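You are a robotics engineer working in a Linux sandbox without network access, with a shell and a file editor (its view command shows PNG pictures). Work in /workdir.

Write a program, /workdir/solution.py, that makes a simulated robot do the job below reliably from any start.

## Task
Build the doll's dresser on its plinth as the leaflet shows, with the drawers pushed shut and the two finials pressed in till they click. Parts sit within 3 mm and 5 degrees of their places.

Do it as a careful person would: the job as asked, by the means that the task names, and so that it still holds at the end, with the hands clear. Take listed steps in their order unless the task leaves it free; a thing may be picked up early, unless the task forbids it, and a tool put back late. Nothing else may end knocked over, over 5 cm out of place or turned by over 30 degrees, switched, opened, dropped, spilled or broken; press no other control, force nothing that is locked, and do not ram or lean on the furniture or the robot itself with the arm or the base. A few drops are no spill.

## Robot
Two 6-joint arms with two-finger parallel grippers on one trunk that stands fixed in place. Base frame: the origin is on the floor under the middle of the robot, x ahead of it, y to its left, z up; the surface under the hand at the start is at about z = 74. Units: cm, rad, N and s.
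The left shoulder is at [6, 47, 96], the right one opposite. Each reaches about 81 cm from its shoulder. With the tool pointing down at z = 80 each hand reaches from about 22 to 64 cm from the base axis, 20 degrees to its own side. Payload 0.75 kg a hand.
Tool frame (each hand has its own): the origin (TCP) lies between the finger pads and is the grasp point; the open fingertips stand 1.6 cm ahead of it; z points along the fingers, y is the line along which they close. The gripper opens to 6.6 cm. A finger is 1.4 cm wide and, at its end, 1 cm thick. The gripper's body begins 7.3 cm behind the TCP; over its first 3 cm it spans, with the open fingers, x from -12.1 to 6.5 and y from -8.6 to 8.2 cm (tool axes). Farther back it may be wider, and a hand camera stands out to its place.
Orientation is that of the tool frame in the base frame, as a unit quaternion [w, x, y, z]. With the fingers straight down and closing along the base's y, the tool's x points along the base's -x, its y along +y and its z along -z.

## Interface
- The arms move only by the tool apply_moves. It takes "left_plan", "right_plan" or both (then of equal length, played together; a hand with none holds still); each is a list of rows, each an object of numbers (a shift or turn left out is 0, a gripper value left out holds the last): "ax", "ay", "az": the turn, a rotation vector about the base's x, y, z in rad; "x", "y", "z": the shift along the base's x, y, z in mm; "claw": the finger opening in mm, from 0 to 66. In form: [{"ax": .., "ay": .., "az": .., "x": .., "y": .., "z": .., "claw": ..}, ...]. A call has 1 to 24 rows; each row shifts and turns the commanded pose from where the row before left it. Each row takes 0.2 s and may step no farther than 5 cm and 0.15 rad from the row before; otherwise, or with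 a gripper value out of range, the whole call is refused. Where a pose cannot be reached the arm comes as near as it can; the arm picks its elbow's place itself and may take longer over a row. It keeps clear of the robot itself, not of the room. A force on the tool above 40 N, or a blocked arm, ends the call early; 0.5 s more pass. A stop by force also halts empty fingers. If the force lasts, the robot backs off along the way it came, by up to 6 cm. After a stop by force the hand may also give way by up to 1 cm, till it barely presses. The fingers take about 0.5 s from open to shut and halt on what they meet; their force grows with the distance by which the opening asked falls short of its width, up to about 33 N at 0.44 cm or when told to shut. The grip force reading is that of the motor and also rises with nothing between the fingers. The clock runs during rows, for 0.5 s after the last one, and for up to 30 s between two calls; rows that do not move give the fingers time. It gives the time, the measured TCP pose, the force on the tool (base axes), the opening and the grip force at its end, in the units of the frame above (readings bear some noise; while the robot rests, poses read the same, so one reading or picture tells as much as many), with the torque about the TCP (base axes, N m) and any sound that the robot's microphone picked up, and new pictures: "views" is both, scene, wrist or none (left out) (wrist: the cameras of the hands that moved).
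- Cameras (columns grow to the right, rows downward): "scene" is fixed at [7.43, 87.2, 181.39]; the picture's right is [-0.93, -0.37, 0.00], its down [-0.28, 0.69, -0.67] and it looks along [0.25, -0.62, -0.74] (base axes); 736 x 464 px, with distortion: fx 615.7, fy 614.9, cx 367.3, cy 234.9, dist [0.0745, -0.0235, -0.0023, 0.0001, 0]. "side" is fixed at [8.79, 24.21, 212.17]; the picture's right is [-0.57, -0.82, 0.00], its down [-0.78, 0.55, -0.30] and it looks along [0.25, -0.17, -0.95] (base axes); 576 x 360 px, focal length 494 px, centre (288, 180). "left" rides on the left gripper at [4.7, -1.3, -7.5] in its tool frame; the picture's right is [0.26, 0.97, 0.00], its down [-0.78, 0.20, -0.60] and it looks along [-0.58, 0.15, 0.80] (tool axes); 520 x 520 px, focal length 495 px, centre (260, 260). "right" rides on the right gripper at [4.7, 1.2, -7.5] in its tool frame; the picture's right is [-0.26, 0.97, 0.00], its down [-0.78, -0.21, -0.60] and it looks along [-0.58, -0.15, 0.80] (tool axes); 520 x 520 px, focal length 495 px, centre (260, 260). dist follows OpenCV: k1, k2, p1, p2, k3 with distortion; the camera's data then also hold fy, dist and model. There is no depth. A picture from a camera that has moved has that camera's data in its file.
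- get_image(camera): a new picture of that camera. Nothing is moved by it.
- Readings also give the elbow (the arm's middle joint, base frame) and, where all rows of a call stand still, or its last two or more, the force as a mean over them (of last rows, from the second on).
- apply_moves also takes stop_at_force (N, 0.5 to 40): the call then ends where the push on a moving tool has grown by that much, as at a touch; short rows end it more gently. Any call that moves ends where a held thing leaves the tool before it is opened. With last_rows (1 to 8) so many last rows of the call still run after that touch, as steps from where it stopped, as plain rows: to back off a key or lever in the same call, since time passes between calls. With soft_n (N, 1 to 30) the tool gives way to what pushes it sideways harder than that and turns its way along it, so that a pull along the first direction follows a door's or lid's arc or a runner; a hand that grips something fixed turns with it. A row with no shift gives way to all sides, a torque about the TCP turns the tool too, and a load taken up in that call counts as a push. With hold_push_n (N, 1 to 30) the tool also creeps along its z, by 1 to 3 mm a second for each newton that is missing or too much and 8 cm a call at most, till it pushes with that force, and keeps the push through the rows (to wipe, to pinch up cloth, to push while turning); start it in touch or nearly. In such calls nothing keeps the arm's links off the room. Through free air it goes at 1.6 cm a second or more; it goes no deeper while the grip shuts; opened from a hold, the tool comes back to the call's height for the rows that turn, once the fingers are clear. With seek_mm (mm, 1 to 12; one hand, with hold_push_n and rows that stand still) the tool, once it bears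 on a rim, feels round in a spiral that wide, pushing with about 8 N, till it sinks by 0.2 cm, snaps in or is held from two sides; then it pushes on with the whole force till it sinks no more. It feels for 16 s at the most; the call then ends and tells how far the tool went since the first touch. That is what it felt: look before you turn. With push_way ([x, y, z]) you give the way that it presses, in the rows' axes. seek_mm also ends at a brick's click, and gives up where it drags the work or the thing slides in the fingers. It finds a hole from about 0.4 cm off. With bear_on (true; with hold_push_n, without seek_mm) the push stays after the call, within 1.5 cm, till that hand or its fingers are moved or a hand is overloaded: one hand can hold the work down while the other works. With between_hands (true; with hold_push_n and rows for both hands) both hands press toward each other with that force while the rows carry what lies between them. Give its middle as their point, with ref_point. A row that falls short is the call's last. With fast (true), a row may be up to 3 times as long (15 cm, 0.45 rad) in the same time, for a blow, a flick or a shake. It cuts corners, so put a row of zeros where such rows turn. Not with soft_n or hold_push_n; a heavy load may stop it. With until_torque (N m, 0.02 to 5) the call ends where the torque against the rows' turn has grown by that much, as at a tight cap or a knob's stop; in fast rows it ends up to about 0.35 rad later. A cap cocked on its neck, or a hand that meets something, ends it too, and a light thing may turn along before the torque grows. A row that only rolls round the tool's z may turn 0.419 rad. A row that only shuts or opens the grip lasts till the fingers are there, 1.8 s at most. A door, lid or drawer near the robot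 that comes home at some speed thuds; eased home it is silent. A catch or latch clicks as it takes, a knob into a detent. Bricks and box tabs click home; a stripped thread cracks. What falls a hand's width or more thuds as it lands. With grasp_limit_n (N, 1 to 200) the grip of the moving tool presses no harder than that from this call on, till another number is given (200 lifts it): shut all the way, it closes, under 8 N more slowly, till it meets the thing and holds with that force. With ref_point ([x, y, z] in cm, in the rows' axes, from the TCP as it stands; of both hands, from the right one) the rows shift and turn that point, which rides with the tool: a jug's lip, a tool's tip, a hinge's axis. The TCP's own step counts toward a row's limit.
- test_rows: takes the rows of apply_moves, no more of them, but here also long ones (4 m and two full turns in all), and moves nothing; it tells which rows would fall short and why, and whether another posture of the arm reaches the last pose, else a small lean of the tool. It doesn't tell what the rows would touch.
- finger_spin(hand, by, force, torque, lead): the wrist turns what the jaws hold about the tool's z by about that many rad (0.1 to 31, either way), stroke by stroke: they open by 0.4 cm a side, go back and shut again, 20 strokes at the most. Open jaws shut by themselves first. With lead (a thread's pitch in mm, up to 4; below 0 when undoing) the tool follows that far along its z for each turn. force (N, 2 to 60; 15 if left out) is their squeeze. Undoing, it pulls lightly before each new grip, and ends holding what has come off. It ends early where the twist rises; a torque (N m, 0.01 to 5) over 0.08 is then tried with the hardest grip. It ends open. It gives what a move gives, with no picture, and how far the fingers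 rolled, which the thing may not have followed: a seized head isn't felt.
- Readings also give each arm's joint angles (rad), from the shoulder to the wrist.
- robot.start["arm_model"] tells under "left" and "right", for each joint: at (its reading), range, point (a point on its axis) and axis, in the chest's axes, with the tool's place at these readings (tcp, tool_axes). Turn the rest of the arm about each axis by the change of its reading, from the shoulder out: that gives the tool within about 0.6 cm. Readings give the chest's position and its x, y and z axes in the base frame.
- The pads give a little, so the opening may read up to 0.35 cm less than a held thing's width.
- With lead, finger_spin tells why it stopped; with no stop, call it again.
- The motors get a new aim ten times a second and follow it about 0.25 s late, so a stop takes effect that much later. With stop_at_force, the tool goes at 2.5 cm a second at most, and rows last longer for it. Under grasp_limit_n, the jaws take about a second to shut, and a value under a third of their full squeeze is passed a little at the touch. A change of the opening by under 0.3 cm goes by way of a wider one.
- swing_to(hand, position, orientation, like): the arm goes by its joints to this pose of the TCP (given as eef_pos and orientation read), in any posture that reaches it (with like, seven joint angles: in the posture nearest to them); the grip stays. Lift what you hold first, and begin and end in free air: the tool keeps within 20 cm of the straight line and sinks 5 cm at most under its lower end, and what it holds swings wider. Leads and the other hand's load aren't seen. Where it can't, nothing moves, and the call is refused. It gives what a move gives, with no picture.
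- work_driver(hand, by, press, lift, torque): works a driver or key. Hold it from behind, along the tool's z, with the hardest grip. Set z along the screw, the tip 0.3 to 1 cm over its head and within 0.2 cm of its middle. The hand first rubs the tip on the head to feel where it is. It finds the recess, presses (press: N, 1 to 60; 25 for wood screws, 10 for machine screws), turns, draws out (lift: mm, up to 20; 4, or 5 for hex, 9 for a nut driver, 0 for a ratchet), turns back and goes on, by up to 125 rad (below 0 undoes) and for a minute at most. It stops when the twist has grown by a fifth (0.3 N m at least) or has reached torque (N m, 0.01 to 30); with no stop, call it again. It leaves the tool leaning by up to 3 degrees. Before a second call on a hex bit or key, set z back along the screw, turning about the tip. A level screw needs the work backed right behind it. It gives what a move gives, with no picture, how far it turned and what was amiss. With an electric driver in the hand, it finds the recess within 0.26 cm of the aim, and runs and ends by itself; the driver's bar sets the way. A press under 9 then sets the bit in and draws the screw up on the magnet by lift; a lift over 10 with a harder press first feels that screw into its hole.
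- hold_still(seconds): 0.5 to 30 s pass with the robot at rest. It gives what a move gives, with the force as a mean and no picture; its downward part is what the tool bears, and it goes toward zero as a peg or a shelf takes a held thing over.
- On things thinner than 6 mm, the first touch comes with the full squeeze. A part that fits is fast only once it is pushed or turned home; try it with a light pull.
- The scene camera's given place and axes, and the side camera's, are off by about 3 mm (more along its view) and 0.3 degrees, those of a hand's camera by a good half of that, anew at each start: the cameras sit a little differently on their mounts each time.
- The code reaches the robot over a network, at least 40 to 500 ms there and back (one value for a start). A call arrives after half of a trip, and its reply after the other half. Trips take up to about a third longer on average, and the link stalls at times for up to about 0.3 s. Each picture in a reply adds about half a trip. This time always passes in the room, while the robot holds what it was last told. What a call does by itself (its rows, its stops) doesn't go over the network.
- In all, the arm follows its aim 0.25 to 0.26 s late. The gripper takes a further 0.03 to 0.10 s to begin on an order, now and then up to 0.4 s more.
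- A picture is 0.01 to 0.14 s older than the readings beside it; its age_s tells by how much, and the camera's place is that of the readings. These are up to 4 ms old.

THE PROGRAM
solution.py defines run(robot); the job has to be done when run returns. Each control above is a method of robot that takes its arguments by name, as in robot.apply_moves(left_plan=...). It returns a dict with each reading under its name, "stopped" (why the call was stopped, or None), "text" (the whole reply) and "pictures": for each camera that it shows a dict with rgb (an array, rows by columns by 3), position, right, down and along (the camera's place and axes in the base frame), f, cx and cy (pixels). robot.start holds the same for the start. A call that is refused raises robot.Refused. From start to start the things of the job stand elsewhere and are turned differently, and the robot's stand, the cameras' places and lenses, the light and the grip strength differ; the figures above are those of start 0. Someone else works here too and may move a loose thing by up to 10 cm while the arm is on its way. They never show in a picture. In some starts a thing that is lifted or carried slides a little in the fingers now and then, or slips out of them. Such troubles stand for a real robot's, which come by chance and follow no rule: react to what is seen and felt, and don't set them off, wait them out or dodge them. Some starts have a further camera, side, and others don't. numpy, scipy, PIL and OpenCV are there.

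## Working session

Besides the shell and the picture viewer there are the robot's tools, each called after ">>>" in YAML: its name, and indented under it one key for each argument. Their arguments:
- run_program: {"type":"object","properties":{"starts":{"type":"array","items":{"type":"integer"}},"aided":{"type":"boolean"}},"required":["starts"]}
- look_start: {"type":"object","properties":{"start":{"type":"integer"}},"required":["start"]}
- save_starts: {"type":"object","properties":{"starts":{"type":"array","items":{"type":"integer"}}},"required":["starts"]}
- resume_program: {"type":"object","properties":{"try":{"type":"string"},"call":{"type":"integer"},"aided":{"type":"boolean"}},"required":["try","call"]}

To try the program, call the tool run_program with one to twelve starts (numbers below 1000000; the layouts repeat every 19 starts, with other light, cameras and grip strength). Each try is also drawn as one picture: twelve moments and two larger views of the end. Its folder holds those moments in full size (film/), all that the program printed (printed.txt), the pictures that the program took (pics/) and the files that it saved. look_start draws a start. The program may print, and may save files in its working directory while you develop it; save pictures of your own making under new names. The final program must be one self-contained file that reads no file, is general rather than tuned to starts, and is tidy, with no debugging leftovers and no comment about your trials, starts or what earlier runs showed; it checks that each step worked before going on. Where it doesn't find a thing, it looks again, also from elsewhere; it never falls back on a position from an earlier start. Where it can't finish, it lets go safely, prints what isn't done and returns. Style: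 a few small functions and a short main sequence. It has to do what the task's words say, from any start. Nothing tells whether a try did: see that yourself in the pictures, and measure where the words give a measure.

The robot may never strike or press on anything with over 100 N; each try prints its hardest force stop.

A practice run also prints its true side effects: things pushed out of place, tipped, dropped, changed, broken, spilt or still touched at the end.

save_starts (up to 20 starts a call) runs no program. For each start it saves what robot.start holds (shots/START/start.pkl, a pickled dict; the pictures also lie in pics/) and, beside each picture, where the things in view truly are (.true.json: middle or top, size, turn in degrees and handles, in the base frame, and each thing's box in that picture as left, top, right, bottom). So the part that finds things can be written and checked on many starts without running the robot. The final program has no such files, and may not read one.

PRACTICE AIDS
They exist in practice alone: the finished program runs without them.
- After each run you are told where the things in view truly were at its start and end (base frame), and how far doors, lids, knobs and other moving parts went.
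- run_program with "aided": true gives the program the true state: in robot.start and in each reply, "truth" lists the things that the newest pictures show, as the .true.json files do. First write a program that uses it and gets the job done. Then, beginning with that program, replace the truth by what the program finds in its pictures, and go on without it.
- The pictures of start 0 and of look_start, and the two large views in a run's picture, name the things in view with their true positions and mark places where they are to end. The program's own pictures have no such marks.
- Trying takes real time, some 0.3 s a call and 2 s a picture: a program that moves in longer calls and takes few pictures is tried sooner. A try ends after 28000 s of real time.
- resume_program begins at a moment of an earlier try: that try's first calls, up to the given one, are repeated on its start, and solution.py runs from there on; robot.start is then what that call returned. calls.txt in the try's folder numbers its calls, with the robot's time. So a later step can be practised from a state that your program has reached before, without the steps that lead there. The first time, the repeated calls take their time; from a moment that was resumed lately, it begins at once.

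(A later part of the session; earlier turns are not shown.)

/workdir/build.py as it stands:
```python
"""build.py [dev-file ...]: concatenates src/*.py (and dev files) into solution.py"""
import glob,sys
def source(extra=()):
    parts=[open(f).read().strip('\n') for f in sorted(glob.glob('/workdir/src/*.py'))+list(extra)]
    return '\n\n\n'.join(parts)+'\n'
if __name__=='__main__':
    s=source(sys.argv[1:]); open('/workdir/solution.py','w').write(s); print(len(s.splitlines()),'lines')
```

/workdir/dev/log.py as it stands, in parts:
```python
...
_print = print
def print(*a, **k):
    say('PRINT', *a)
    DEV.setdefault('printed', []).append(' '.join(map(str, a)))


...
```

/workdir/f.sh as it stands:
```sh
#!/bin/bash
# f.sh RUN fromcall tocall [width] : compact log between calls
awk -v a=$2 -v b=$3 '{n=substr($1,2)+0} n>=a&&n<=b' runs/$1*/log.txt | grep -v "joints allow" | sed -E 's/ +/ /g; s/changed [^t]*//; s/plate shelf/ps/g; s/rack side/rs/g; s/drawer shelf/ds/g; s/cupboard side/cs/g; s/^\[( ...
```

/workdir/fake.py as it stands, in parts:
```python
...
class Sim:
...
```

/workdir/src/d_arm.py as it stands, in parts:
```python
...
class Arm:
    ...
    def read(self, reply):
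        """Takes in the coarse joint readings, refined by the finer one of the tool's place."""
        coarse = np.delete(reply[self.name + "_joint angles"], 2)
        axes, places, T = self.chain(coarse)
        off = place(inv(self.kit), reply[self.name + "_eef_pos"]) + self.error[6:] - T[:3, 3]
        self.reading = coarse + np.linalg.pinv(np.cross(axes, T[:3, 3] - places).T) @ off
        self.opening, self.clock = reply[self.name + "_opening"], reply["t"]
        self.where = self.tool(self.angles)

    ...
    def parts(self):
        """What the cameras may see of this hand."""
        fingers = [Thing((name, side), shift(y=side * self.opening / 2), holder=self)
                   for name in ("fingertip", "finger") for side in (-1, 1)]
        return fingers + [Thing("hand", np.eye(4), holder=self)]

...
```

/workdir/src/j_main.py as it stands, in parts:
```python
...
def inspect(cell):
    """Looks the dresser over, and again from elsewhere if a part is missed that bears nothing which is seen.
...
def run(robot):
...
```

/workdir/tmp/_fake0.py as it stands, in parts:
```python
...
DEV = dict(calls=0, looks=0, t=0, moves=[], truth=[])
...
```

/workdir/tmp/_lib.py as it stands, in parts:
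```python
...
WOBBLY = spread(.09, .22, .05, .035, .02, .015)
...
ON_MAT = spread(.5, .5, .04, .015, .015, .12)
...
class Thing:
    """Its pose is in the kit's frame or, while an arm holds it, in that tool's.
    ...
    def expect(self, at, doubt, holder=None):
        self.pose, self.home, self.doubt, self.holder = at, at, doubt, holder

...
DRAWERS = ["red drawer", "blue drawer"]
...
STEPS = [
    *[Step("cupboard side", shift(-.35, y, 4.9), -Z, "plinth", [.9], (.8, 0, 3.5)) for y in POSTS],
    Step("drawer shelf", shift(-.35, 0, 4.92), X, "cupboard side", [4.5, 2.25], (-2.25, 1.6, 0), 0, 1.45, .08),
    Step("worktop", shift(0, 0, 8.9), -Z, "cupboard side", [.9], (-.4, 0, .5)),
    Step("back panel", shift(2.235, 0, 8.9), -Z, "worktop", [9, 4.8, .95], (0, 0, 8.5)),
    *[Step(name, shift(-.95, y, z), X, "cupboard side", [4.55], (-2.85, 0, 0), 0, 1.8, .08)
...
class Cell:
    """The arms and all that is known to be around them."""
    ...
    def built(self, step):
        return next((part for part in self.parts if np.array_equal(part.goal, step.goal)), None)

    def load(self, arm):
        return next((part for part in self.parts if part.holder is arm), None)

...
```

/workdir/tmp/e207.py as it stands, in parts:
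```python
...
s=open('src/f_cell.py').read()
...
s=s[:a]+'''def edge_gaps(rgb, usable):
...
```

```bash
cd /workdir && cat fake.py; python3 - <<'EOF'
import pickle,glob
d=pickle.load(open(sorted(glob.glob('shots/*/start.pkl'))[0],'rb')); print({k:(v if k in('t','stopped') else type(v)) for k,v in d.items()})
EOF
```

```text
"""fake.py START [drop=K] [first=I]: runs the logged build on a purely kinematic stand-in (catches exceptions)"""
import os,sys,shutil; os.environ['OMP_NUM_THREADS']='1'; os.environ['OPENBLAS_NUM_THREADS']='1'
sys.path.insert(0,'/workdir')
import build as _b
from tools import load,truth
ARGS=dict(a.split('=') for a in sys.argv[2:]); S=int(sys.argv[1])
START,TRUTH=load(S),truth(S)
src=_b.source(['/workdir/dev/log.py']+['/workdir/dev/drop.py']*('kind' in ARGS)); f=f'/workdir/tmp/_fake{S}.py'; open(f,'w').write(src)
out=f'/workdir/runs/fake{S}_start{S}'; shutil.rmtree(out,ignore_errors=True); os.makedirs(out); os.chdir(out)
exec(compile(src,f,'exec'))
cv2.setNumThreads(1); FRICTION*=0; SAG_BY_LEVER*=0; STIFFNESS*=30
OFF={0:(0,0),8:(0,0),11:(0,0),1:(-5,0),3:(0,5),15:(0,5),17:(0,5),4:(-5,10),6:(5,10),7:(0,-5),16:(0,-5),18:(5,0)}
o=OFF.get(S%19,(-5,-5)); O=np.array([54+o[0],7.5+o[1],76.5])
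class Sim:
    class Refused(Exception): pass
    def __init__(s):
        s.start=START; s.kit=shift(*O); s.w=Cell(s,s.kit); s.t=0; s.grips=0; s.moves=0
        for t in TRUTH:
            if 'doll' in t['name']: s.w.parts.append(Thing(t['name'].replace('doll ',''),shift(*(np.array(t['centre'])-O+(0,0,.03)))@turn(Z,t['yaw']+90),ON_MAT))
        s.cmd={a.name:a.where for a in s.w.arms}; s.also={}
    def reply(s,extra=''):
        r=dict(t=s.t,stopped=None,text='t: 0'+extra)
        for a in s.w.arms:
            r.update({a.name+'_joint angles':np.insert(a.reading,2,0).round(3),a.name+'_eef_pos':place(s.kit,a.where[:3,3]).round(2),a.name+'_opening':round(a.opening,2),a.name+'_ft_force':[0,0,0],a.name+'_grip_force':0})
        return r
    def put(s,a):
        q=a.solve(s.cmd[a.name])
        if not np.isfinite(q).all():
            old=JOINT_STOPS.copy(); JOINT_STOPS[:]+=[[-.2],[.2]]; q=a.solve(s.cmd[a.name]); JOINT_STOPS[:]=old
        a.reading=q+1.0*a.sag(q); a.where=a.tool(a.reading)
    def near(s,p):
        for step in STEPS:
            d=step_to(p.where,step.goal)[:3]
            if step.name==p.name and norm(np.cross(d,step.way))<.6 and -9<d@step.way<step.gates[0]: return step,d@step.way
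        return None,0
    def fall(s,p,wild=False):
        step,d=s.near(p); T=p.where
        if step and not wild: p.expect(shift(-d*step.way[0])@step.goal,ON_MAT); return
        rests=list(resting_poses(p.shape,1)); R=max(rests,key=lambda R:np.trace(R[:3,:3].T@T[:3,:3]))
        p.expect(shift(*T[:2,3],0)@R,ON_MAT)
    def swing_to(s,hand,position,orientation,like):
        s.cmd[hand]=inv(s.kit)@pose(position,Rotation.from_quat(np.roll(orientation,-1)).as_matrix()); s.put(s.arm(hand)); return s.reply()
    def arm(s,n): return s.w.arms[n=='right']
    def apply_moves(s,grasp_limit_n=None,**k):
        (key,rows),=k.items(); a=s.arm(key[:-5]); extra=''; assert 1<=len(rows)<=24
        for r in rows:
            st=np.array([r.get(c,0) for c in ('x','y','z','ax','ay','az')])/(10,10,10,1,1,1); assert norm(st[:3])<=5 and norm(st[3:])<=.15
            s.cmd[a.name]=moved(s.cmd[a.name],st); s.put(a); s.t+=.2; p=s.w.load(a)
            if p:
                step,d=s.near(p)
                if step and d<0:
                    if d<-.03 and p.name=='finial': extra='\nheard: snap'
                    a.reading=a.solve(shift(*step.way*d)@a.where); a.where=a.tool(a.reading)
            if 'claw' in r:
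                c=r['claw']/10; assert 0<=c<=6.6
                if c>a.opening+.05:
                    s.also.pop(a.name,None)
                    if p and s.also: b=a.other; p.expect(inv(b.where)@p.where,GRIPPED,b); s.also={}
                    elif p: s.fall(p)
                    a.opening=c
                elif not p and a.name not in s.also:
                    was,a.opening=a.opening,c
                    for p in s.w.parts[1:] if c==0 and was>.3 else ():
                        if room(place(a.where,[PAD])[None],0,[p])[0]<.35 or 'drawer' in p.name and norm(place(a.where,PAD)-p.where[:3,3])<2.5:
                            L=place(inv(a.where)@p.where,p.shape.points); L=L[(abs(L[:,0])<1)&(abs(L[:,2]-1.)<1)]
                            a.opening=(1.4 if p.name=='finial' else np.ptp(L[:,1]))-.1; s.grips+=1; s.moves=0
                            if p.holder: s.also[a.name]=1
                            else: p.expect(inv(a.where)@p.where,GRIPPED,a)
            if a.opening==0:
                for p in s.w.parts:
                    step,d=s.near(p)
                    if step and not p.holder:
                        tips=place(a.where,FINGERTIPS); gap=place(p.where,step.spot)-tips[(tips@step.way).argmax()]
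                        if norm(np.cross(gap,step.way))<1.3 and -.5<gap@step.way<0: p.expect(shift(*step.way*min(d,-gap@step.way))@p.where,ON_MAT)
        s.moves+=1; s.t+=.7
        if str(s.grips) in ARGS.get('drop','').split(',') and s.moves==3 and s.w.load(a): say('FAKE DROP',s.w.load(a).name,s.w.load(a).where[:3,3]); p=s.w.load(a); p.expect(shift(*dice.uniform((-14,-8),(-9,8)),0)@pose(axes=p.where[:3,:3]),ON_MAT); s.fall(p,True); a.opening=0
        return s.reply(extra)
    def get_image(s,camera):
        if camera in('scene','side'): return dict(s.reply(),pictures=START['pictures'])
        a=s.arm(camera); pic=dict(rgb=np.zeros((1040,1040,3),np.uint8),f=990,cx=520,cy=520)
        d=draw(View(pic,a.camera),s.w.scenery()); rgb=cv2.resize(np.nan_to_num(d.colours,nan=170).astype(np.uint8)[d.face],(520,520),interpolation=cv2.INTER_AREA)
        return dict(t=s.t,stopped=None,text='',pictures={camera:dict(rgb=rgb,f=495,cx=260,cy=260)})
if 'kind' in ARGS: KIND=int(ARGS['kind'])
if 'steps' in ARGS: STEPS[:]=[STEPS[int(k)] for k in ARGS['steps'].split(',')]
run(Sim())
{'stopped': None, 'text': <class 'str'>, 't': 0.0, 'left_eef_pos': <class 'list'>, 'left_orientation': <class 'list'>, 'left_ft_force': <class 'list'>, 'left_torque': <class 'list'>, 'left_opening': <class 'float'>, 'left_grip_force': <class 'float'>, 'left_joint angles': <class 'list'>, 'left_elbow': <class 'list'>, 'right_eef_pos': <class 'list'>, 'right_orientation': <class 'list'>, 'right_ft_force': <class 'list'>, 'right_torque': <class 'list'>, 'right_opening': <class 'float'>, 'right_grip_force': <class 'float'>, 'right_joint angles': <class 'list'>, 'right_elbow': <class 'list'>, 'chest position': <class 'list'>, 'chest axes': <class 'list'>, 'pictures': <class 'dict'>, 'arm_model': <class 'dict'>}
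```

```bash
cd /workdir && sed -i 's/reply\[self.name + "_opening"\], reply\["t"\]/reply[self.name + "_opening"], reply.get("t", 0)/' src/d_arm.py && export OMP_NUM_THREADS=1 OPENBLAS_NUM_THREADS=1; (timeout 400 python3 fake.py 0 steps=0,1,2,3,4,10,11,12 > tmp/f0.txt 2>&1 &); cat > tmp/t_inspect.py <<'EOF'
# inspect with parts taken away in the stand-in world
import sys,re
sys.argv=['fake.py','3']
src=open('/workdir/fake.py').read().replace("run(Sim())","")
exec(src)
def built_cell(sim,upto):
    cell=Cell(sim,sim.kit); cell.parts+= [Thing(p.name,p.pose,ON_MAT) for p in sim.w.parts if p.name in DRAWERS]
    for c in (cell,sim.w):
        for st in STEPS[:upto]:
            p=[p for p in c.parts if p.name==st.name and p.goal is None][0]; p.expect(st.goal,WOBBLY); p.goal=st.goal
    return cell
for gone in ([],[0],[11,12],[5,10,11,12,4]):
    sim=Sim(); cell=built_cell(sim,13)
    for k in gone: sim.w.parts.remove(sim.w.built(STEPS[k]))
    try: inspect(cell); r='ok'
    except Mishap as e: r=repr(e)
    _print(gone,r,[STEPS.index(s) if 0 else s.name for s in cell.open_steps],cell.arms[0].clock,file=sys.stderr)
EOF
time timeout 400 python3 tmp/t_inspect.py 2>&1 | tail -12
```

```text
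  File "/workdir/tmp/_fake3.py", line 1629, in view_closely
    travel(cell, arm, viewpoint(cell, arm, point, side, (25, 30, 35), beside, keenness=5), OPEN)
    ~~~~~~^^^^^^^^^^^^^^^^^^^^^^^^^^^^^^^^^^^^^^^^^^^^^^^^^^^^^^^^^^^^^^^^^^^^^^^^^^^^^^^^^^^^^^
  File "/workdir/tmp/_fake3.py", line 2410, in outer
    return inner(*a, **k)
  File "/workdir/tmp/_fake3.py", line 1315, in travel
    arm.follow(path, opening=opening)
    ~~~~~~~~~~^^^^^^^^^^^^^^^^^^^^^^^
  File "/workdir/tmp/_fake3.py", line 2392, in follow
    reply = DEV['reply']
            ~~~^^^^^^^^^
KeyError: 'reply'
real	0m1.237s
user	0m1.052s
sys	0m0.141s
```

```bash
cd /workdir && export OMP_NUM_THREADS=1 OPENBLAS_NUM_THREADS=1; sed -i "s|^exec(src)|src=src.replace(\"['/workdir/dev/log.py']+\",''); _print=print; exec(src)|" tmp/t_inspect.py; time timeout 400 python3 tmp/t_inspect.py 2>&1 | tail -12; cat tmp/f0.txt | tail -5; tail -3 runs/fake0_start0/log.txt
```

```text
[] ok ['plate shelf', 'cornice', 'finial', 'finial'] 7.600000000000003
[0] ok ['plate shelf', 'cornice', 'finial', 'finial'] 7.600000000000003
[11, 12] ok ['rack side', 'plate shelf', 'plate shelf', 'cornice', 'finial', 'finial'] 19.699999999999967
[5, 10, 11, 12, 4] Ruin('the dresser has come apart') ['worktop', 'back panel', 'rack side', 'rack side', 'plate shelf', 'plate shelf', 'cornice', 'finial', 'finial'] 12.99999999999999
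[166 318s]  look30 l +0.0 +0.0 +0.1|+0.0 +0.0 -0.0 r -0.1 +0.1 -0.1|-0.0 -0.1 +0.0 all 1120/1180
[166 318s]      worktop 695/735 togo 0.01 off -0.1 +0.0 -0.1|-0.0 -0.0 -0.0 changed -0.1 +0.0 +0.0|-0.1 -0.0 -0.0
[166 318s] === STEP 5 rack side
real	1m47.814s
user	1m42.684s
sys	0m1.939s
```

```bash
cd /workdir && grep "PRINT Trying" runs/026_start1{29,32,34,37}/log.txt | cut -c1-170; ./f.sh 026_start139 606 640 150 | head -40; sleep 45; cat tmp/f0.txt | tail -5; tail -4 runs/fake0_start0/log.txt | cut -c1-150
```

```text
runs/026_start129/log.txt:[544 1393s] PRINT Trying again: the plate shelf has shifted in the fingers.
runs/026_start132/log.txt:[433 1194s] PRINT Trying again: the left arm does not get there.
runs/026_start132/log.txt:[507 1395s] PRINT Trying again: the left arm stopped: stopped in row 11 (left hand): the held thing left the tool; the commanded pose is now the
runs/026_start134/log.txt:[260 638s] PRINT Trying again: the left arm was held up.
runs/026_start134/log.txt:[402 1002s] PRINT Trying again: the blue drawer is not where it was.
runs/026_start137/log.txt:[291 710s] PRINT Trying again: the blue drawer is not where it was.
606 look111 l -0.3 -0.8 -0.9|-0.2 +0.0 -0.2 r +0.0 +0.2 +0.0|+0.1 +0.0 +0.0 all 929/1065
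606 blue drawer 129/139 togo 1.68 off -16.3 -1.1 -0.0|-0.2 +0.3 +0.0 
607 l move +17.5 +1.5 +1.5 miss -0.8 -1.6 -0.6|+0.0 +0.2 -0.2 o 0.0/25.4 
608 l move +0.8 +1.6 +0.6 miss -0.5 -0.1 +1.5|-0.2 -0.1 -0.0 o 0.0/25.4 
609 l move +0.5 +0.1 -1.5 miss +0.2 +0.2 -0.3|+0.1 +0.1 +0.1 o 0.0/25.3 
610 l move +23.6 +0.8 +0.3 miss -1.4 -0.5 +0.1|-0.1 +0.1 +0.0 o 0.0/25.3 
611 l move -10.0 +0.0 +0.0 miss -0.1 +0.7 -0.3|+0.1 +0.0 +0.1 o 0.0/25.6 
612 l move -31.3 -0.1 +0.2 miss +0.9 +1.1 -0.6|+0.3 +0.0 +0.0 o 3.51/0.0 
614 look112 l +0.3 -0.1 +0.1|+0.0 -0.1 -0.0 r -0.2 +0.0 -0.1|-0.0 -0.0 +0.0 all 962/1063
614 blue drawer 54/56 togo -0.02 off +0.4 -0.8 -0.0|-0.0 +0.3 +0.2 
614 === STEP 10 rs
614 take rs at [-16.59 27. 5.1 ] left w0.6 at [-0.3 0. -2.5] z[ 0.67 0. -0.74] cam[0.7 0. 0.7]
616 MISHAP in travel no free way for the left arm
616 MISHAP in take no free way for the left arm
616 PRINT Trying again: no free way for the left arm.
616 recover 
616 take rs at [-16.59 27. 5.1 ] left w0.6 at [-0.3 0. -2.5] z[ 0.67 0. -0.74] cam[0.7 0. 0.7]
617 MISHAP in travel no free way for the left arm
617 MISHAP in take no free way for the left arm
617 PRINT Trying again: no free way for the left arm.
617 recover 
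619 take rs at [-16.59 27. 5.1 ] left w0.6 at [-0.3 0. -2.5] z[ 0.67 0. -0.74] cam[0.7 0. 0.7]
620 MISHAP in travel no free way for the left arm
620 MISHAP in take no free way for the left arm
620 PRINT Trying again: no free way for the left arm.
620 recover 
622 take rs at [-16.59 27. 5.1 ] left w0.6 at [-0.3 0. 2.7] z[ 0.41 0. -0.91] cam[-0.9 0. -0.4]
624 look113 l -1.1 -0.1 -0.2|+0.2 +0.1 -0.1 all 316/338
624 rs 95/108 at [-16.61 26.98 5.1 ] [0.1 0.1 0.1] 
625 l move +11.0 +1.9 -18.1 miss +0.1 -0.5 -0.0|+0.0 +0.2 +0.1 o 1.6/0.1 
626 l move +6.0 +0.6 -13.7 miss -0.1 -0.4 -1.0|+0.0 +0.1 +0.2 o 1.6/0.1 
628 l move -0.0 +0.0 +33.0 miss -0.3 -0.9 -0.5|-0.2 +0.1 +0.1 o 0.55/33.2 
628 fit_in rs to [ 0.8 -6.2 13.4]
633 look114 l -1.1 +1.1 +0.2|-0.3 +0.2 +0.3 r -0.7 +1.3 +0.0|-0.1 -0.3 +0.2 all 847/909
633 rs 134/152 togo 2.22 off +1.8 -0.6 +22.3|-0.3 +0.1 -0.1 
633 pass_gate 0.9
634 l move -1.7 +0.6 -9.7 miss +2.6 -0.8 +2.4|-0.2 -0.3 +0.2 o 0.55/32.9 
635 l move -2.6 +0.8 -2.4 miss +2.9 -1.0 +5.8|-0.3 -0.4 +0.2 o 0.55/33.0 
635 MISHAP in pass_gate the left arm does not get there
635 MISHAP in fit_in the left arm does not get there
[259 511s] real 151 cpu 150 step 7 | The dresser is built.
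[256 499s]      plate shelf 272/294 togo 0.01 off -0.1 +0.2 -0.0|+0.0 -0.1 +0.0 changed -0.1 +0.5 +0.0|-0.0 -0.0 -0.1
[256 499s] stand_clear 
[259 511s] PRINT The dresser is built.
[259 511s] real 151 cpu 150
```

```bash
cd /workdir && rm -rf tmp/src_027 && cp -r src tmp/src_027 && python3 build.py && cp solution.py tmp/solution_027.py && python3 -c "import ast;ast.parse(open('solution.py').read())" && grep -c "DEV\|open(\|pickle" solution.py; awk 'length>120' solution.py | wc -l
```

```text
2275 lines
0
0
```

>>> run_program:
  starts: [140,141,142,143,144,145,146,147,148,149,150,151]

```text
start 140: the program ran to its end; ended at 1892 s after 662 calls; force stops 0; side effects: none; picture: runs/027_start140/film.png
truly, at the start (base frame, cm): cupboard side middle [37.7, 15.0, 81.1], turned -90.0 degrees; cupboard side middle [37.7, 19.7, 81.1], turned -90.0 degrees; cupboard side middle [37.7, 24.4, 81.1], turned -90.0 degrees; drawer shelf middle [50.5, -15.7, 77.6], turned -90.0 degrees; dresser worktop middle [59.2, -15.7, 77.8], turned -90.0 degrees; back panel middle [60.8, 28.0, 85.0], turned -90.0 degrees; red doll drawer middle [48.6, 18.9, 78.0], turned 0.0 degrees; red doll drawer middle [48.9, 32.5, 78.0], turned 174.0 degrees; blue doll drawer middle [45.5, -28.3, 78.0], turned -90.0 degrees; blue doll drawer middle [45.6, 4.0, 78.0], turned -92.0 degrees; rack side middle [37.4, 29.5, 81.6], turned -90.0 degrees; rack side middle [37.4, 34.0, 81.6], turned -90.0 degrees; plate shelf middle [36.5, -15.7, 77.6], turned -90.0 degrees; plate shelf middle [54.9, 24.0, 77.6], turned -90.0 degrees; cornice middle [43.0, -15.7, 77.8], turned -90.0 degrees; finial middle [54.5, -28.3, 78.3], turned -90.0 degrees
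truly, at the end (base frame, cm): cupboard side middle [53.7, -3.7, 81.4], turned -90.0 degrees; cupboard side middle [53.7, 2.5, 81.4], turned -90.0 degrees; cupboard side middle [53.7, 8.7, 81.4], turned -90.0 degrees; drawer shelf middle [53.7, 2.5, 81.4], turned -90.0 degrees; dresser worktop middle [54.1, 2.5, 85.4], turned -90.0 degrees; back panel middle [56.3, 2.5, 85.4], turned -90.0 degrees; red doll drawer middle [53.1, 5.6, 79.4], turned -90.0 degrees; red doll drawer middle [53.1, -0.6, 79.4], turned -90.0 degrees; blue doll drawer middle [53.1, -0.6, 83.2], turned -90.0 degrees; blue doll drawer middle [53.1, 5.6, 83.2], turned -90.0 degrees; rack side middle [54.8, -3.7, 89.9], turned -90.0 degrees; rack side middle [54.8, 8.7, 89.9], turned -90.0 degrees; plate shelf middle [54.8, 2.5, 88.6], turned -90.0 degrees; plate shelf middle [54.8, 2.5, 91.4], turned -90.0 degrees; cornice middle [54.9, 2.5, 94.4], turned -90.0 degrees; finial middle [54.9, 6.5, 95.7], turned -110.0 degrees
Trying again: the left arm stopped: stopped in row 10 (left hand): the held thing left the tool; the commanded pose is now the measured one.
The dresser is built.

start 141: the program ran to its end; ended at 1824 s after 683 calls; force stops 0; side effects: none; picture: runs/027_start141/film.png
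truly, at the start (base frame, cm): cupboard side middle [37.7, 20.0, 81.1], turned -90.0 degrees; cupboard side middle [37.7, 24.7, 81.1], turned -90.0 degrees; cupboard side middle [37.7, 29.4, 81.1], turned -90.0 degrees; drawer shelf middle [50.5, -10.7, 77.6], turned -90.0 degrees; dresser worktop middle [59.2, -10.7, 77.8], turned -90.0 degrees; back panel middle [60.8, 33.0, 85.0], turned -90.0 degrees; red doll drawer middle [42.1, 4.3, 78.0], turned 28.0 degrees; red doll drawer middle [45.2, 36.8, 78.0], turned 66.0 degrees; blue doll drawer middle [45.5, -23.3, 78.0], turned -90.0 degrees; blue doll drawer middle [36.5, -23.3, 78.0], turned -90.0 degrees; rack side middle [37.4, 34.5, 81.6], turned -90.0 degrees; rack side middle [37.4, 39.0, 81.6], turned -90.0 degrees; plate shelf middle [36.5, -10.7, 77.6], turned -90.0 degrees; plate shelf middle [54.9, 29.0, 77.6], turned -90.0 degrees; cornice middle [43.0, -10.7, 77.8], turned -90.0 degrees; finial middle [54.5, -23.3, 78.3], turned -90.0 degrees
truly, at the end (base frame, cm): cupboard side middle [53.7, 1.2, 81.4], turned -90.0 degrees; cupboard side middle [53.7, 7.4, 81.4], turned -90.0 degrees; cupboard side middle [53.7, 13.6, 81.4], turned -90.0 degrees; drawer shelf middle [53.7, 7.5, 81.4], turned -90.0 degrees; dresser worktop middle [54.1, 7.4, 85.4], turned -90.0 degrees; back panel middle [56.3, 7.4, 85.4], turned -90.0 degrees; red doll drawer middle [53.1, 10.5, 79.4], turned -90.0 degrees; red doll drawer middle [53.1, 4.3, 79.4], turned -90.0 degrees; blue doll drawer middle [53.1, 4.4, 83.2], turned -90.0 degrees; blue doll drawer middle [53.1, 10.5, 83.2], turned -90.0 degrees; rack side middle [54.8, 1.2, 89.9], turned -90.0 degrees; rack side middle [54.8, 13.6, 89.9], turned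 -90.0 degrees; plate shelf middle [54.8, 7.4, 88.6], turned -90.0 degrees; plate shelf middle [54.8, 7.4, 91.4], turned -90.0 degrees; cornice middle [54.9, 7.4, 94.4], turned -90.0 degrees; finial middle [54.9, 11.4, 95.7], turned -110.0 degrees
Trying again: the left arm stopped: stopped in row 12 (left hand): the held thing left the tool; the commanded pose is now the measured one.
Trying again: the right arm does not get there.
The dresser is built.

start 142: the program ran to its end; ended at 1798 s after 612 calls; force stops 0; side effects: none; picture: runs/027_start142/film.png
truly, at the start (base frame, cm): cupboard side middle [32.7, 15.0, 81.1], turned -90.0 degrees; cupboard side middle [32.7, 19.7, 81.1], turned -90.0 degrees; cupboard side middle [32.7, 24.4, 81.1], turned -90.0 degrees; drawer shelf middle [45.5, -15.7, 77.6], turned -90.0 degrees; dresser worktop middle [54.2, -15.7, 77.8], turned -90.0 degrees; back panel middle [55.8, 28.0, 85.0], turned -90.0 degrees; red doll drawer middle [33.1, 5.6, 78.0], turned -103.0 degrees; red doll drawer middle [39.7, 32.2, 78.0], turned 175.0 degrees; blue doll drawer middle [43.8, -27.4, 78.0], turned -94.0 degrees; blue doll drawer middle [31.5, -28.3, 78.0], turned -90.0 degrees; rack side middle [32.4, 29.5, 81.6], turned -90.0 degrees; rack side middle [32.4, 34.0, 81.6], turned -90.0 degrees; plate shelf middle [31.5, -15.7, 77.6], turned -90.0 degrees; plate shelf middle [49.9, 24.0, 77.6], turned -90.0 degrees; cornice middle [38.0, -15.7, 77.8], turned -90.0 degrees; finial middle [49.5, -28.3, 78.3], turned -90.0 degrees
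truly, at the end (base frame, cm): cupboard side middle [48.7, 2.5, 81.4], turned -90.0 degrees; cupboard side middle [48.7, -3.7, 81.4], turned -90.0 degrees; cupboard side middle [48.7, 8.7, 81.4], turned -90.0 degrees; drawer shelf middle [48.7, 2.5, 81.4], turned -90.0 degrees; dresser worktop middle [49.1, 2.5, 85.4], turned -90.0 degrees; back panel middle [51.3, 2.6, 85.4], turned -90.0 degrees; red doll drawer middle [48.1, 5.6, 79.4], turned -90.0 degrees; red doll drawer middle [48.1, -0.6, 79.4], turned -90.0 degrees; blue doll drawer middle [48.1, -0.6, 83.2], turned -90.0 degrees; blue doll drawer middle [48.1, 5.6, 83.2], turned -89.0 degrees; rack side middle [49.8, -3.7, 89.9], turned -91.0 degrees; rack side middle [49.8, 8.7, 89.9], turned -90.0 degrees; plate shelf middle [49.7, 2.5, 88.6], turned -90.0 degrees; plate shelf middle [49.7, 2.5, 91.4], turned -89.0 degrees; cornice middle [49.9, 2.5, 94.4], turned -90.0 degrees; finial middle [49.9, 6.5, 95.8], turned -111.0 degrees
The dresser is built.

start 143: the program ran to its end; ended at 1612 s after 620 calls; force stops 0; side effects: none; picture: runs/027_start143/film.png
truly, at the start (base frame, cm): cupboard side middle [32.7, 15.0, 81.1], turned -90.0 degrees; cupboard side middle [32.7, 19.7, 81.1], turned -90.0 degrees; cupboard side middle [32.7, 24.4, 81.1], turned -90.0 degrees; drawer shelf middle [45.5, -15.7, 77.6], turned -90.0 degrees; dresser worktop middle [54.2, -15.7, 77.8], turned -90.0 degrees; back panel middle [55.8, 28.0, 85.0], turned -90.0 degrees; red doll drawer middle [34.4, 10.0, 78.0], turned -100.0 degrees; red doll drawer middle [40.8, 27.5, 78.0], turned -90.0 degrees; blue doll drawer middle [40.5, -28.3, 78.0], turned -90.0 degrees; blue doll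 drawer middle [31.9, -28.6, 78.0], turned 144.0 degrees; rack side middle [32.4, 29.5, 81.6], turned -90.0 degrees; rack side middle [32.4, 34.0, 81.6], turned -90.0 degrees; plate shelf middle [31.5, -15.7, 77.6], turned -90.0 degrees; plate shelf middle [49.9, 24.0, 77.6], turned -90.0 degrees; cornice middle [38.0, -15.7, 77.8], turned -90.0 degrees; finial middle [49.5, -28.3, 78.3], turned -90.0 degrees
truly, at the end (base frame, cm): cupboard side middle [48.7, -3.7, 81.4], turned -90.0 degrees; cupboard side middle [48.7, 2.5, 81.4], turned -90.0 degrees; cupboard side middle [48.7, 8.7, 81.4], turned -90.0 degrees; drawer shelf middle [48.7, 2.5, 81.4], turned -90.0 degrees; dresser worktop middle [49.1, 2.5, 85.4], turned -90.0 degrees; back panel middle [51.3, 2.4, 85.4], turned -90.0 degrees; red doll drawer middle [48.1, -0.7, 79.4], turned -90.0 degrees; red doll drawer middle [48.1, 5.5, 79.4], turned -90.0 degrees; blue doll drawer middle [48.1, 5.6, 83.2], turned -90.0 degrees; blue doll drawer middle [48.1, -0.7, 83.2], turned -90.0 degrees; rack side middle [49.8, -3.7, 89.9], turned -90.0 degrees; rack side middle [49.8, 8.6, 89.9], turned -90.0 degrees; plate shelf middle [49.8, 2.5, 88.6], turned -90.0 degrees; plate shelf middle [49.8, 2.5, 91.4], turned -90.0 degrees; cornice middle [49.9, 2.4, 94.4], turned -90.0 degrees; finial middle [49.9, 6.4, 95.7], turned -110.0 degrees
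The dresser is built.

start 144: the program ran to its end; ended at 1784 s after 656 calls; force stops 0; side effects: none; picture: runs/027_start144/film.png
truly, at the start (base frame, cm): cupboard side middle [37.7, 20.0, 81.1], turned -90.0 degrees; cupboard side middle [37.7, 24.7, 81.1], turned -90.0 degrees; cupboard side middle [37.7, 29.4, 81.1], turned -90.0 degrees; drawer shelf middle [50.5, -10.7, 77.6], turned -90.0 degrees; dresser worktop middle [59.2, -10.7, 77.8], turned -90.0 degrees; back panel middle [60.8, 33.0, 85.0], turned -90.0 degrees; red doll drawer middle [45.1, 18.5, 78.0], turned 172.0 degrees; red doll drawer middle [48.5, 31.4, 78.0], turned -84.0 degrees; blue doll drawer middle [36.6, 9.6, 78.0], turned -82.0 degrees; blue doll drawer middle [36.5, -23.3, 78.0], turned -90.0 degrees; rack side middle [37.4, 34.5, 81.6], turned -90.0 degrees; rack side middle [37.4, 39.0, 81.6], turned -90.0 degrees; plate shelf middle [36.5, -10.7, 77.6], turned -90.0 degrees; plate shelf middle [54.9, 29.0, 77.6], turned -90.0 degrees; cornice middle [43.0, -10.7, 77.8], turned -90.0 degrees; finial middle [54.5, -23.3, 78.3], turned -90.0 degrees
truly, at the end (base frame, cm): cupboard side middle [53.7, 1.3, 81.4], turned -90.0 degrees; cupboard side middle [53.7, 7.5, 81.4], turned -90.0 degrees; cupboard side middle [53.7, 13.7, 81.4], turned -90.0 degrees; drawer shelf middle [53.7, 7.5, 81.4], turned -90.0 degrees; dresser worktop middle [54.1, 7.5, 85.4], turned -90.0 degrees; back panel middle [56.3, 7.5, 85.4], turned -90.0 degrees; red doll drawer middle [53.1, 4.4, 79.4], turned -90.0 degrees; red doll drawer middle [53.1, 10.6, 79.4], turned -90.0 degrees; blue doll drawer middle [53.1, 4.4, 83.2], turned -90.0 degrees; blue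 doll drawer middle [53.1, 10.6, 83.2], turned -90.0 degrees; rack side middle [54.8, 1.3, 89.9], turned -90.0 degrees; rack side middle [54.8, 13.7, 89.9], turned -90.0 degrees; plate shelf middle [54.8, 7.5, 88.6], turned -90.0 degrees; plate shelf middle [54.8, 7.5, 91.4], turned -90.0 degrees; cornice middle [54.9, 7.5, 94.4], turned -90.0 degrees; finial middle [54.9, 11.5, 95.7], turned -110.0 degrees
The dresser is built.

start 145: the program ran to its end; ended at 1628 s after 615 calls; force stops 0; side effects: none; picture: runs/027_start145/film.png
truly, at the start (base frame, cm): cupboard side middle [32.7, 15.0, 81.1], turned -90.0 degrees; cupboard side middle [32.7, 19.7, 81.1], turned -90.0 degrees; cupboard side middle [32.7, 24.4, 81.1], turned -90.0 degrees; drawer shelf middle [45.5, -15.7, 77.6], turned -90.0 degrees; dresser worktop middle [54.2, -15.7, 77.8], turned -90.0 degrees; back panel middle [55.8, 28.0, 85.0], turned -90.0 degrees; red doll drawer middle [39.8, 17.4, 78.0], turned 159.0 degrees; red doll drawer middle [40.1, 3.9, 78.0], turned -20.0 degrees; blue doll drawer middle [40.5, -28.3, 78.0], turned -90.0 degrees; blue doll drawer middle [31.5, -28.3, 78.0], turned -90.0 degrees; rack side middle [32.4, 29.5, 81.6], turned -90.0 degrees; rack side middle [32.4, 34.0, 81.6], turned -90.0 degrees; plate shelf middle [31.5, -15.7, 77.6], turned -90.0 degrees; plate shelf middle [49.9, 24.0, 77.6], turned -90.0 degrees; cornice middle [38.0, -15.7, 77.8], turned -90.0 degrees; finial middle [49.5, -28.3, 78.3], turned -90.0 degrees
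truly, at the end (base frame, cm): cupboard side middle [48.7, -3.7, 81.4], turned -90.0 degrees; cupboard side middle [48.7, 2.5, 81.4], turned -90.0 degrees; cupboard side middle [48.7, 8.7, 81.4], turned -90.0 degrees; drawer shelf middle [48.7, 2.5, 81.4], turned -90.0 degrees; dresser worktop middle [49.0, 2.5, 85.4], turned -90.0 degrees; back panel middle [51.3, 2.6, 85.4], turned -90.0 degrees; red doll drawer middle [48.1, -0.6, 79.4], turned -90.0 degrees; red doll drawer middle [48.1, 5.6, 79.4], turned -90.0 degrees; blue doll drawer middle [48.1, -0.6, 83.2], turned -90.0 degrees; blue doll drawer middle [48.1, 5.6, 83.2], turned -90.0 degrees; rack side middle [49.7, -3.7, 89.9], turned -90.0 degrees; rack side middle [49.7, 8.7, 89.9], turned -90.0 degrees; plate shelf middle [49.7, 2.5, 88.6], turned -90.0 degrees; plate shelf middle [49.7, 2.5, 91.4], turned -90.0 degrees; cornice middle [49.9, 2.5, 94.4], turned -90.0 degrees; finial middle [49.8, 6.5, 95.7], turned -110.0 degrees
The dresser is built.

start 146: the program ran to its end; ended at 1608 s after 595 calls; force stops 0; side effects: none; picture: runs/027_start146/film.png
truly, at the start (base frame, cm): cupboard side middle [32.7, 15.0, 81.1], turned -90.0 degrees; cupboard side middle [32.7, 19.7, 81.1], turned -90.0 degrees; cupboard side middle [32.7, 24.4, 81.1], turned -90.0 degrees; drawer shelf middle [45.5, -15.7, 77.6], turned -90.0 degrees; dresser worktop middle [54.2, -15.7, 77.8], turned -90.0 degrees; back panel middle [55.8, 28.0, 85.0], turned -90.0 degrees; red doll drawer middle [43.3, 22.5, 78.0], turned 23.0 degrees; red doll drawer middle [42.4, 31.3, 78.0], turned -164.0 degrees; blue doll drawer middle [39.4, -27.2, 78.0], turned 179.0 degrees; blue doll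 drawer middle [36.4, 3.1, 78.0], turned -129.0 degrees; rack side middle [32.4, 29.5, 81.6], turned -90.0 degrees; rack side middle [32.4, 34.0, 81.6], turned -90.0 degrees; plate shelf middle [31.5, -15.7, 77.6], turned -90.0 degrees; plate shelf middle [49.9, 24.0, 77.6], turned -90.0 degrees; cornice middle [38.0, -15.7, 77.8], turned -90.0 degrees; finial middle [49.5, -28.3, 78.3], turned -90.0 degrees
truly, at the end (base frame, cm): cupboard side middle [48.7, 2.5, 81.4], turned -90.0 degrees; cupboard side middle [48.7, -3.8, 81.4], turned -90.0 degrees; cupboard side middle [48.7, 8.7, 81.4], turned -90.0 degrees; drawer shelf middle [48.7, 2.5, 81.4], turned -90.0 degrees; dresser worktop middle [49.0, 2.5, 85.4], turned -90.0 degrees; back panel middle [51.3, 2.5, 85.4], turned -90.0 degrees; red doll drawer middle [48.1, -0.7, 79.4], turned -90.0 degrees; red doll drawer middle [48.1, 5.5, 79.4], turned -90.0 degrees; blue doll drawer middle [48.1, -0.6, 83.2], turned -91.0 degrees; blue doll drawer middle [48.1, 5.6, 83.2], turned -89.0 degrees; rack side middle [49.7, -3.8, 89.9], turned -90.0 degrees; rack side middle [49.8, 8.6, 89.9], turned -90.0 degrees; plate shelf middle [49.7, 2.5, 88.6], turned -90.0 degrees; plate shelf middle [49.6, 2.5, 91.4], turned -90.0 degrees; cornice middle [49.9, 2.4, 94.4], turned -90.0 degrees; finial middle [49.9, 6.4, 95.7], turned -110.0 degrees
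The dresser is built.

start 147: the program ran to its end; ended at 1606 s after 596 calls; force stops 0; side effects: none; picture: runs/027_start147/film.png
truly, at the start (base frame, cm): cupboard side middle [32.7, 15.0, 81.1], turned -90.0 degrees; cupboard side middle [32.7, 19.7, 81.1], turned -90.0 degrees; cupboard side middle [32.7, 24.4, 81.1], turned -90.0 degrees; drawer shelf middle [45.5, -15.7, 77.6], turned -90.0 degrees; dresser worktop middle [54.2, -15.7, 77.8], turned -90.0 degrees; back panel middle [55.8, 28.0, 85.0], turned -90.0 degrees; red doll drawer middle [30.6, 7.1, 78.0], turned -171.0 degrees; red doll drawer middle [40.0, 8.8, 78.0], turned 110.0 degrees; blue doll drawer middle [40.5, -28.3, 78.0], turned -90.0 degrees; blue doll drawer middle [31.5, -28.3, 78.0], turned -90.0 degrees; rack side middle [32.4, 29.5, 81.6], turned -90.0 degrees; rack side middle [32.4, 34.0, 81.6], turned -90.0 degrees; plate shelf middle [31.5, -15.7, 77.6], turned -90.0 degrees; plate shelf middle [49.9, 24.0, 77.6], turned -90.0 degrees; cornice middle [38.0, -15.7, 77.8], turned -90.0 degrees; finial middle [49.5, -28.3, 78.3], turned -90.0 degrees
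truly, at the end (base frame, cm): cupboard side middle [48.7, 2.5, 81.4], turned -90.0 degrees; cupboard side middle [48.7, -3.7, 81.4], turned -90.0 degrees; cupboard side middle [48.7, 8.7, 81.4], turned -90.0 degrees; drawer shelf middle [48.7, 2.5, 81.4], turned -90.0 degrees; dresser worktop middle [49.1, 2.5, 85.4], turned -90.0 degrees; back panel middle [51.3, 2.5, 85.4], turned -90.0 degrees; red doll drawer middle [48.1, -0.7, 79.4], turned -90.0 degrees; red doll drawer middle [48.1, 5.6, 79.4], turned -90.0 degrees; blue doll drawer middle [48.1, -0.7, 83.2], turned -90.0 degrees; blue doll drawer middle [48.1, 5.6, 83.2], turned -90.0 degrees; rack side middle [49.8, -3.7, 89.9], turned -90.0 degrees; rack side middle [49.8, 8.7, 89.9], turned -90.0 degrees; plate shelf middle [49.8, 2.5, 88.6], turned -90.0 degrees; plate shelf middle [49.7, 2.5, 91.4], turned -90.0 degrees; cornice middle [49.9, 2.5, 94.4], turned -90.0 degrees; finial middle [49.8, 6.5, 95.7], turned -110.0 degrees
The dresser is built.

start 148: the program ran to its end; ended at 2143 s after 731 calls; force stops 0; side effects: none; picture: runs/027_start148/film.png
truly, at the start (base frame, cm): cupboard side middle [37.7, 25.0, 81.1], turned -90.0 degrees; cupboard side middle [37.7, 29.7, 81.1], turned -90.0 degrees; cupboard side middle [37.7, 34.4, 81.1], turned -90.0 degrees; drawer shelf middle [50.5, -5.7, 77.6], turned -90.0 degrees; dresser worktop middle [59.2, -5.7, 77.8], turned -90.0 degrees; back panel middle [60.8, 38.0, 85.0], turned -90.0 degrees; red doll drawer middle [41.4, 8.6, 78.0], turned -114.0 degrees; red doll drawer middle [42.8, 43.6, 78.0], turned 90.0 degrees; blue doll drawer middle [45.5, -18.3, 78.0], turned -90.0 degrees; blue doll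 drawer middle [37.5, -18.1, 78.0], turned 25.0 degrees; rack side middle [37.4, 39.5, 81.6], turned -90.0 degrees; rack side middle [37.4, 44.0, 81.6], turned -90.0 degrees; plate shelf middle [36.5, -5.7, 77.6], turned -90.0 degrees; plate shelf middle [54.9, 34.0, 77.6], turned -90.0 degrees; cornice middle [43.0, -5.7, 77.8], turned -90.0 degrees; finial middle [54.5, -18.3, 78.3], turned -90.0 degrees
truly, at the end (base frame, cm): cupboard side middle [53.7, 6.2, 81.4], turned -90.0 degrees; cupboard side middle [53.7, 12.5, 81.4], turned -90.0 degrees; cupboard side middle [53.7, 18.7, 81.4], turned -90.0 degrees; drawer shelf middle [53.7, 12.5, 81.4], turned -90.0 degrees; dresser worktop middle [54.1, 12.4, 85.4], turned -90.0 degrees; back panel middle [56.3, 12.4, 85.4], turned -90.0 degrees; red doll drawer middle [53.1, 15.6, 79.4], turned -90.0 degrees; red doll drawer middle [53.1, 9.4, 79.4], turned -90.0 degrees; blue doll drawer middle [53.1, 9.3, 83.2], turned -90.0 degrees; blue doll drawer middle [53.1, 15.5, 83.2], turned -89.0 degrees; rack side middle [54.8, 6.2, 89.9], turned -91.0 degrees; rack side middle [54.8, 18.6, 89.9], turned -91.0 degrees; plate shelf middle [54.8, 12.4, 88.6], turned -90.0 degrees; plate shelf middle [54.7, 12.4, 91.4], turned -90.0 degrees; cornice middle [54.9, 12.4, 94.4], turned -90.0 degrees; finial middle [54.9, 16.4, 95.7], turned -63.0 degrees
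Trying again: the blue drawer is not where it was.
Trying again: the left arm does not get there.
Trying again: the right arm does not get there.
The dresser is built.

start 149: the program ran to its end; ended at 1422 s after 339 calls; force stops 0; side effects: none; picture: runs/027_start149/film.png
truly, at the start (base frame, cm): cupboard side middle [37.7, 15.0, 81.1], turned -90.0 degrees; cupboard side middle [37.7, 19.7, 81.1], turned -90.0 degrees; cupboard side middle [37.7, 24.4, 81.1], turned -90.0 degrees; drawer shelf middle [50.5, -15.7, 77.6], turned -90.0 degrees; dresser worktop middle [59.2, -15.7, 77.8], turned -90.0 degrees; back panel middle [60.8, 28.0, 85.0], turned -90.0 degrees; red doll drawer middle [38.8, 8.9, 78.0], turned -175.0 degrees; red doll drawer middle [44.2, 32.7, 78.0], turned -87.0 degrees; blue doll drawer middle [45.1, -28.0, 78.0], turned 113.0 degrees; blue doll drawer middle [36.5, -28.3, 78.0], turned -90.0 degrees; rack side middle [37.4, 29.5, 81.6], turned -90.0 degrees; rack side middle [37.4, 34.0, 81.6], turned -90.0 degrees; plate shelf middle [36.5, -15.7, 77.6], turned -90.0 degrees; plate shelf middle [54.9, 24.0, 77.6], turned -90.0 degrees; cornice middle [43.0, -15.7, 77.8], turned -90.0 degrees; finial middle [54.5, -28.3, 78.3], turned -90.0 degrees
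truly, at the end (base frame, cm): cupboard side middle [53.7, -3.7, 81.4], turned -91.0 degrees; cupboard side middle [53.7, 2.5, 81.4], turned -91.0 degrees; cupboard side middle [57.6, 4.3, 78.0], turned 180.0 degrees; drawer shelf middle [53.7, 2.5, 81.4], turned -92.0 degrees; dresser worktop middle [59.2, -15.7, 77.8], turned -90.0 degrees; back panel middle [60.8, 28.0, 85.0], turned -90.0 degrees; red doll drawer middle [38.8, 8.9, 78.0], turned -175.0 degrees; red doll drawer middle [44.2, 32.7, 78.0], turned -87.0 degrees; blue doll drawer middle [45.4, -28.1, 78.0], turned 118.0 degrees; blue doll drawer middle [36.5, -28.3, 78.0], turned -90.0 degrees; rack side middle [37.4, 29.5, 81.6], turned -90.0 degrees; rack side middle [37.4, 34.0, 81.6], turned -90.0 degrees; plate shelf middle [36.5, -15.7, 77.6], turned -90.0 degrees; plate shelf middle [54.9, 24.0, 77.6], turned -90.0 degrees; cornice middle [43.1, -15.7, 77.8], turned -90.0 degrees; finial middle [54.5, -28.3, 78.3], turned -90.0 degrees
Trying again: the right arm does not get its fingers round the drawer shelf.
Trying again: the left arm does not get there.
Trying again: the left arm does not get there.
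Trying again: the cupboard side can be neither gripped nor pushed as it lies.
Trying again: the cupboard side can be neither gripped nor pushed as it lies.
Trying again: the cupboard side can be neither gripped nor pushed as it lies.
Trying again: the cupboard side can be neither gripped nor pushed as it lies.
Trying again: the cupboard side can be neither gripped nor pushed as it lies.
Trying again: the cupboard side can be neither gripped nor pushed as it lies.
Trying again: the cupboard side can be neither gripped nor pushed as it lies.
Giving up: the cupboard side can be neither gripped nor pushed as it lies.
Not done: cupboard side, worktop, back panel, red drawer, red drawer, blue drawer, blue drawer, rack side, rack side, plate shelf, plate shelf, cornice, finial, finial.

start 150: the program ran to its end; ended at 2014 s after 714 calls; force stops 0; side effects: none; picture: runs/027_start150/film.png
truly, at the start (base frame, cm): cupboard side middle [37.7, 25.0, 81.1], turned -90.0 degrees; cupboard side middle [37.7, 29.7, 81.1], turned -90.0 degrees; cupboard side middle [37.7, 34.4, 81.1], turned -90.0 degrees; drawer shelf middle [50.5, -5.7, 77.6], turned -90.0 degrees; dresser worktop middle [59.2, -5.7, 77.8], turned -90.0 degrees; back panel middle [60.8, 38.0, 85.0], turned -90.0 degrees; red doll drawer middle [45.6, 7.2, 78.0], turned 78.0 degrees; red doll drawer middle [41.0, 19.4, 78.0], turned -29.0 degrees; blue doll drawer middle [45.5, -18.3, 78.0], turned -90.0 degrees; blue doll drawer middle [36.5, -18.3, 78.0], turned -90.0 degrees; rack side middle [37.4, 39.5, 81.6], turned -90.0 degrees; rack side middle [37.4, 44.0, 81.6], turned -90.0 degrees; plate shelf middle [36.5, -5.7, 77.6], turned -90.0 degrees; plate shelf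 middle [54.9, 34.0, 77.6], turned -90.0 degrees; cornice middle [43.0, -5.7, 77.8], turned -90.0 degrees; finial middle [54.5, -18.3, 78.3], turned -90.0 degrees
truly, at the end (base frame, cm): cupboard side middle [53.7, 6.3, 81.4], turned -90.0 degrees; cupboard side middle [53.7, 12.5, 81.4], turned -90.0 degrees; cupboard side middle [53.7, 18.7, 81.4], turned -90.0 degrees; drawer shelf middle [53.7, 12.5, 81.4], turned -90.0 degrees; dresser worktop middle [54.1, 12.5, 85.4], turned -90.0 degrees; back panel middle [56.3, 12.5, 85.4], turned -90.0 degrees; red doll drawer middle [53.1, 15.6, 79.4], turned -90.0 degrees; red doll drawer middle [53.1, 9.4, 79.4], turned -90.0 degrees; blue doll drawer middle [53.1, 9.4, 83.2], turned -90.0 degrees; blue doll drawer middle [53.1, 15.6, 83.2], turned -90.0 degrees; rack side middle [54.8, 6.3, 89.9], turned -90.0 degrees; rack side middle [54.8, 18.7, 89.9], turned -90.0 degrees; plate shelf middle [54.8, 12.5, 88.6], turned -90.0 degrees; plate shelf middle [54.8, 12.5, 91.4], turned -90.0 degrees; cornice middle [54.9, 12.5, 94.4], turned -90.0 degrees; finial middle [54.9, 16.5, 95.7], turned -108.0 degrees
Trying again: the right arm stopped: stopped in row 10 (right hand): the held thing left the tool; the commanded pose is now the measured one.
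The dresser is built.

start 151: the program ran to its end; ended at 3380 s after 1149 calls; force stops 0; side effects: none; picture: runs/027_start151/film.png
truly, at the start (base frame, cm): cupboard side middle [42.7, 20.0, 81.1], turned -90.0 degrees; cupboard side middle [42.7, 24.7, 81.1], turned -90.0 degrees; cupboard side middle [42.7, 29.4, 81.1], turned -90.0 degrees; drawer shelf middle [55.5, -10.7, 77.6], turned -90.0 degrees; dresser worktop middle [64.2, -10.7, 77.8], turned -90.0 degrees; back panel middle [65.8, 33.0, 85.0], turned -90.0 degrees; red doll drawer middle [42.9, 5.7, 78.0], turned -113.0 degrees; red doll drawer middle [50.5, 32.4, 78.0], turned 6.0 degrees; blue doll drawer middle [49.2, -23.6, 78.0], turned 167.0 degrees; blue doll drawer middle [40.5, -24.0, 78.0], turned -171.0 degrees; rack side middle [42.4, 34.5, 81.6], turned -90.0 degrees; rack side middle [42.4, 39.0, 81.6], turned -90.0 degrees; plate shelf middle [41.5, -10.7, 77.6], turned -90.0 degrees; plate shelf middle [59.9, 29.0, 77.6], turned -90.0 degrees; cornice middle [48.0, -10.7, 77.8], turned -90.0 degrees; finial middle [59.5, -23.3, 78.3], turned -90.0 degrees
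truly, at the end (base frame, cm): cupboard side middle [58.7, 7.5, 81.4], turned -90.0 degrees; cupboard side middle [58.6, 1.3, 81.4], turned -90.0 degrees; cupboard side middle [58.7, 13.7, 81.4], turned -90.0 degrees; drawer shelf middle [58.7, 7.5, 81.4], turned -90.0 degrees; dresser worktop middle [59.0, 7.5, 85.4], turned -90.0 degrees; back panel middle [61.2, 7.5, 85.4], turned -90.0 degrees; red doll drawer middle [57.8, 10.6, 79.4], turned -90.0 degrees; red doll drawer middle [57.8, 4.4, 79.4], turned -90.0 degrees; blue doll drawer middle [58.1, 10.6, 83.2], turned -90.0 degrees; blue doll drawer middle [58.0, 4.4, 83.2], turned -90.0 degrees; rack side middle [59.6, 1.5, 89.9], turned -90.0 degrees; rack side middle [54.4, 35.4, 77.7], turned -60.0 degrees; plate shelf middle [59.0, 7.6, 87.7], turned -90.0 degrees; plate shelf middle [60.2, 28.8, 77.6], turned -89.0 degrees; cornice middle [48.1, -10.7, 77.8], turned -90.0 degrees; finial middle [59.5, -23.3, 78.3], turned -90.0 degrees
Trying again: the right arm stopped: stopped in row 9 (right hand): the held thing left the tool; the commanded pose is now the measured one.
Trying again: the plate shelf does not go in.
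Trying again: the left arm does not get its fingers round the rack side.
Trying again: the rack side is not in its place.
Trying again: the rack side does not go in.
Trying again: the rack side does not go in.
Giving up: the rack side does not go in.
Not done: rack side, plate shelf, plate shelf, cornice, finial, finial.
```

```bash
cd /workdir; cmp solution.py tmp/solution_027.py && echo same; for s in 140 141 142 143 144 145 146 147 148 150; do echo "$s $(grep -ci 'snap\|click' runs/027_start$s/calls.txt)"; done; head -5 runs/027_start149/calls.txt | cut -c1-200; ls runs/027_start149 runs/027_start149/film
```

```text
same
140 0
141 0
142 0
143 0
144 0
145 0
146 0
147 0
148 0
150 0
1 0.1 s get_image
2 2.1 s swing_to
3 5.3 s apply_moves
4 5.4 s get_image
5 36.2 s swing_to
runs/027_start149:
calls.txt
film
film.png
pics
printed.txt
solution.py

runs/027_start149/film:
00_0s.png
01_72s.png
02_119s.png
03_156s.png
04_222s.png
05_277s.png
06_393s.png
07_517s.png
08_730s.png
09_964s.png
10_1318s.png
11_1422s.png
```

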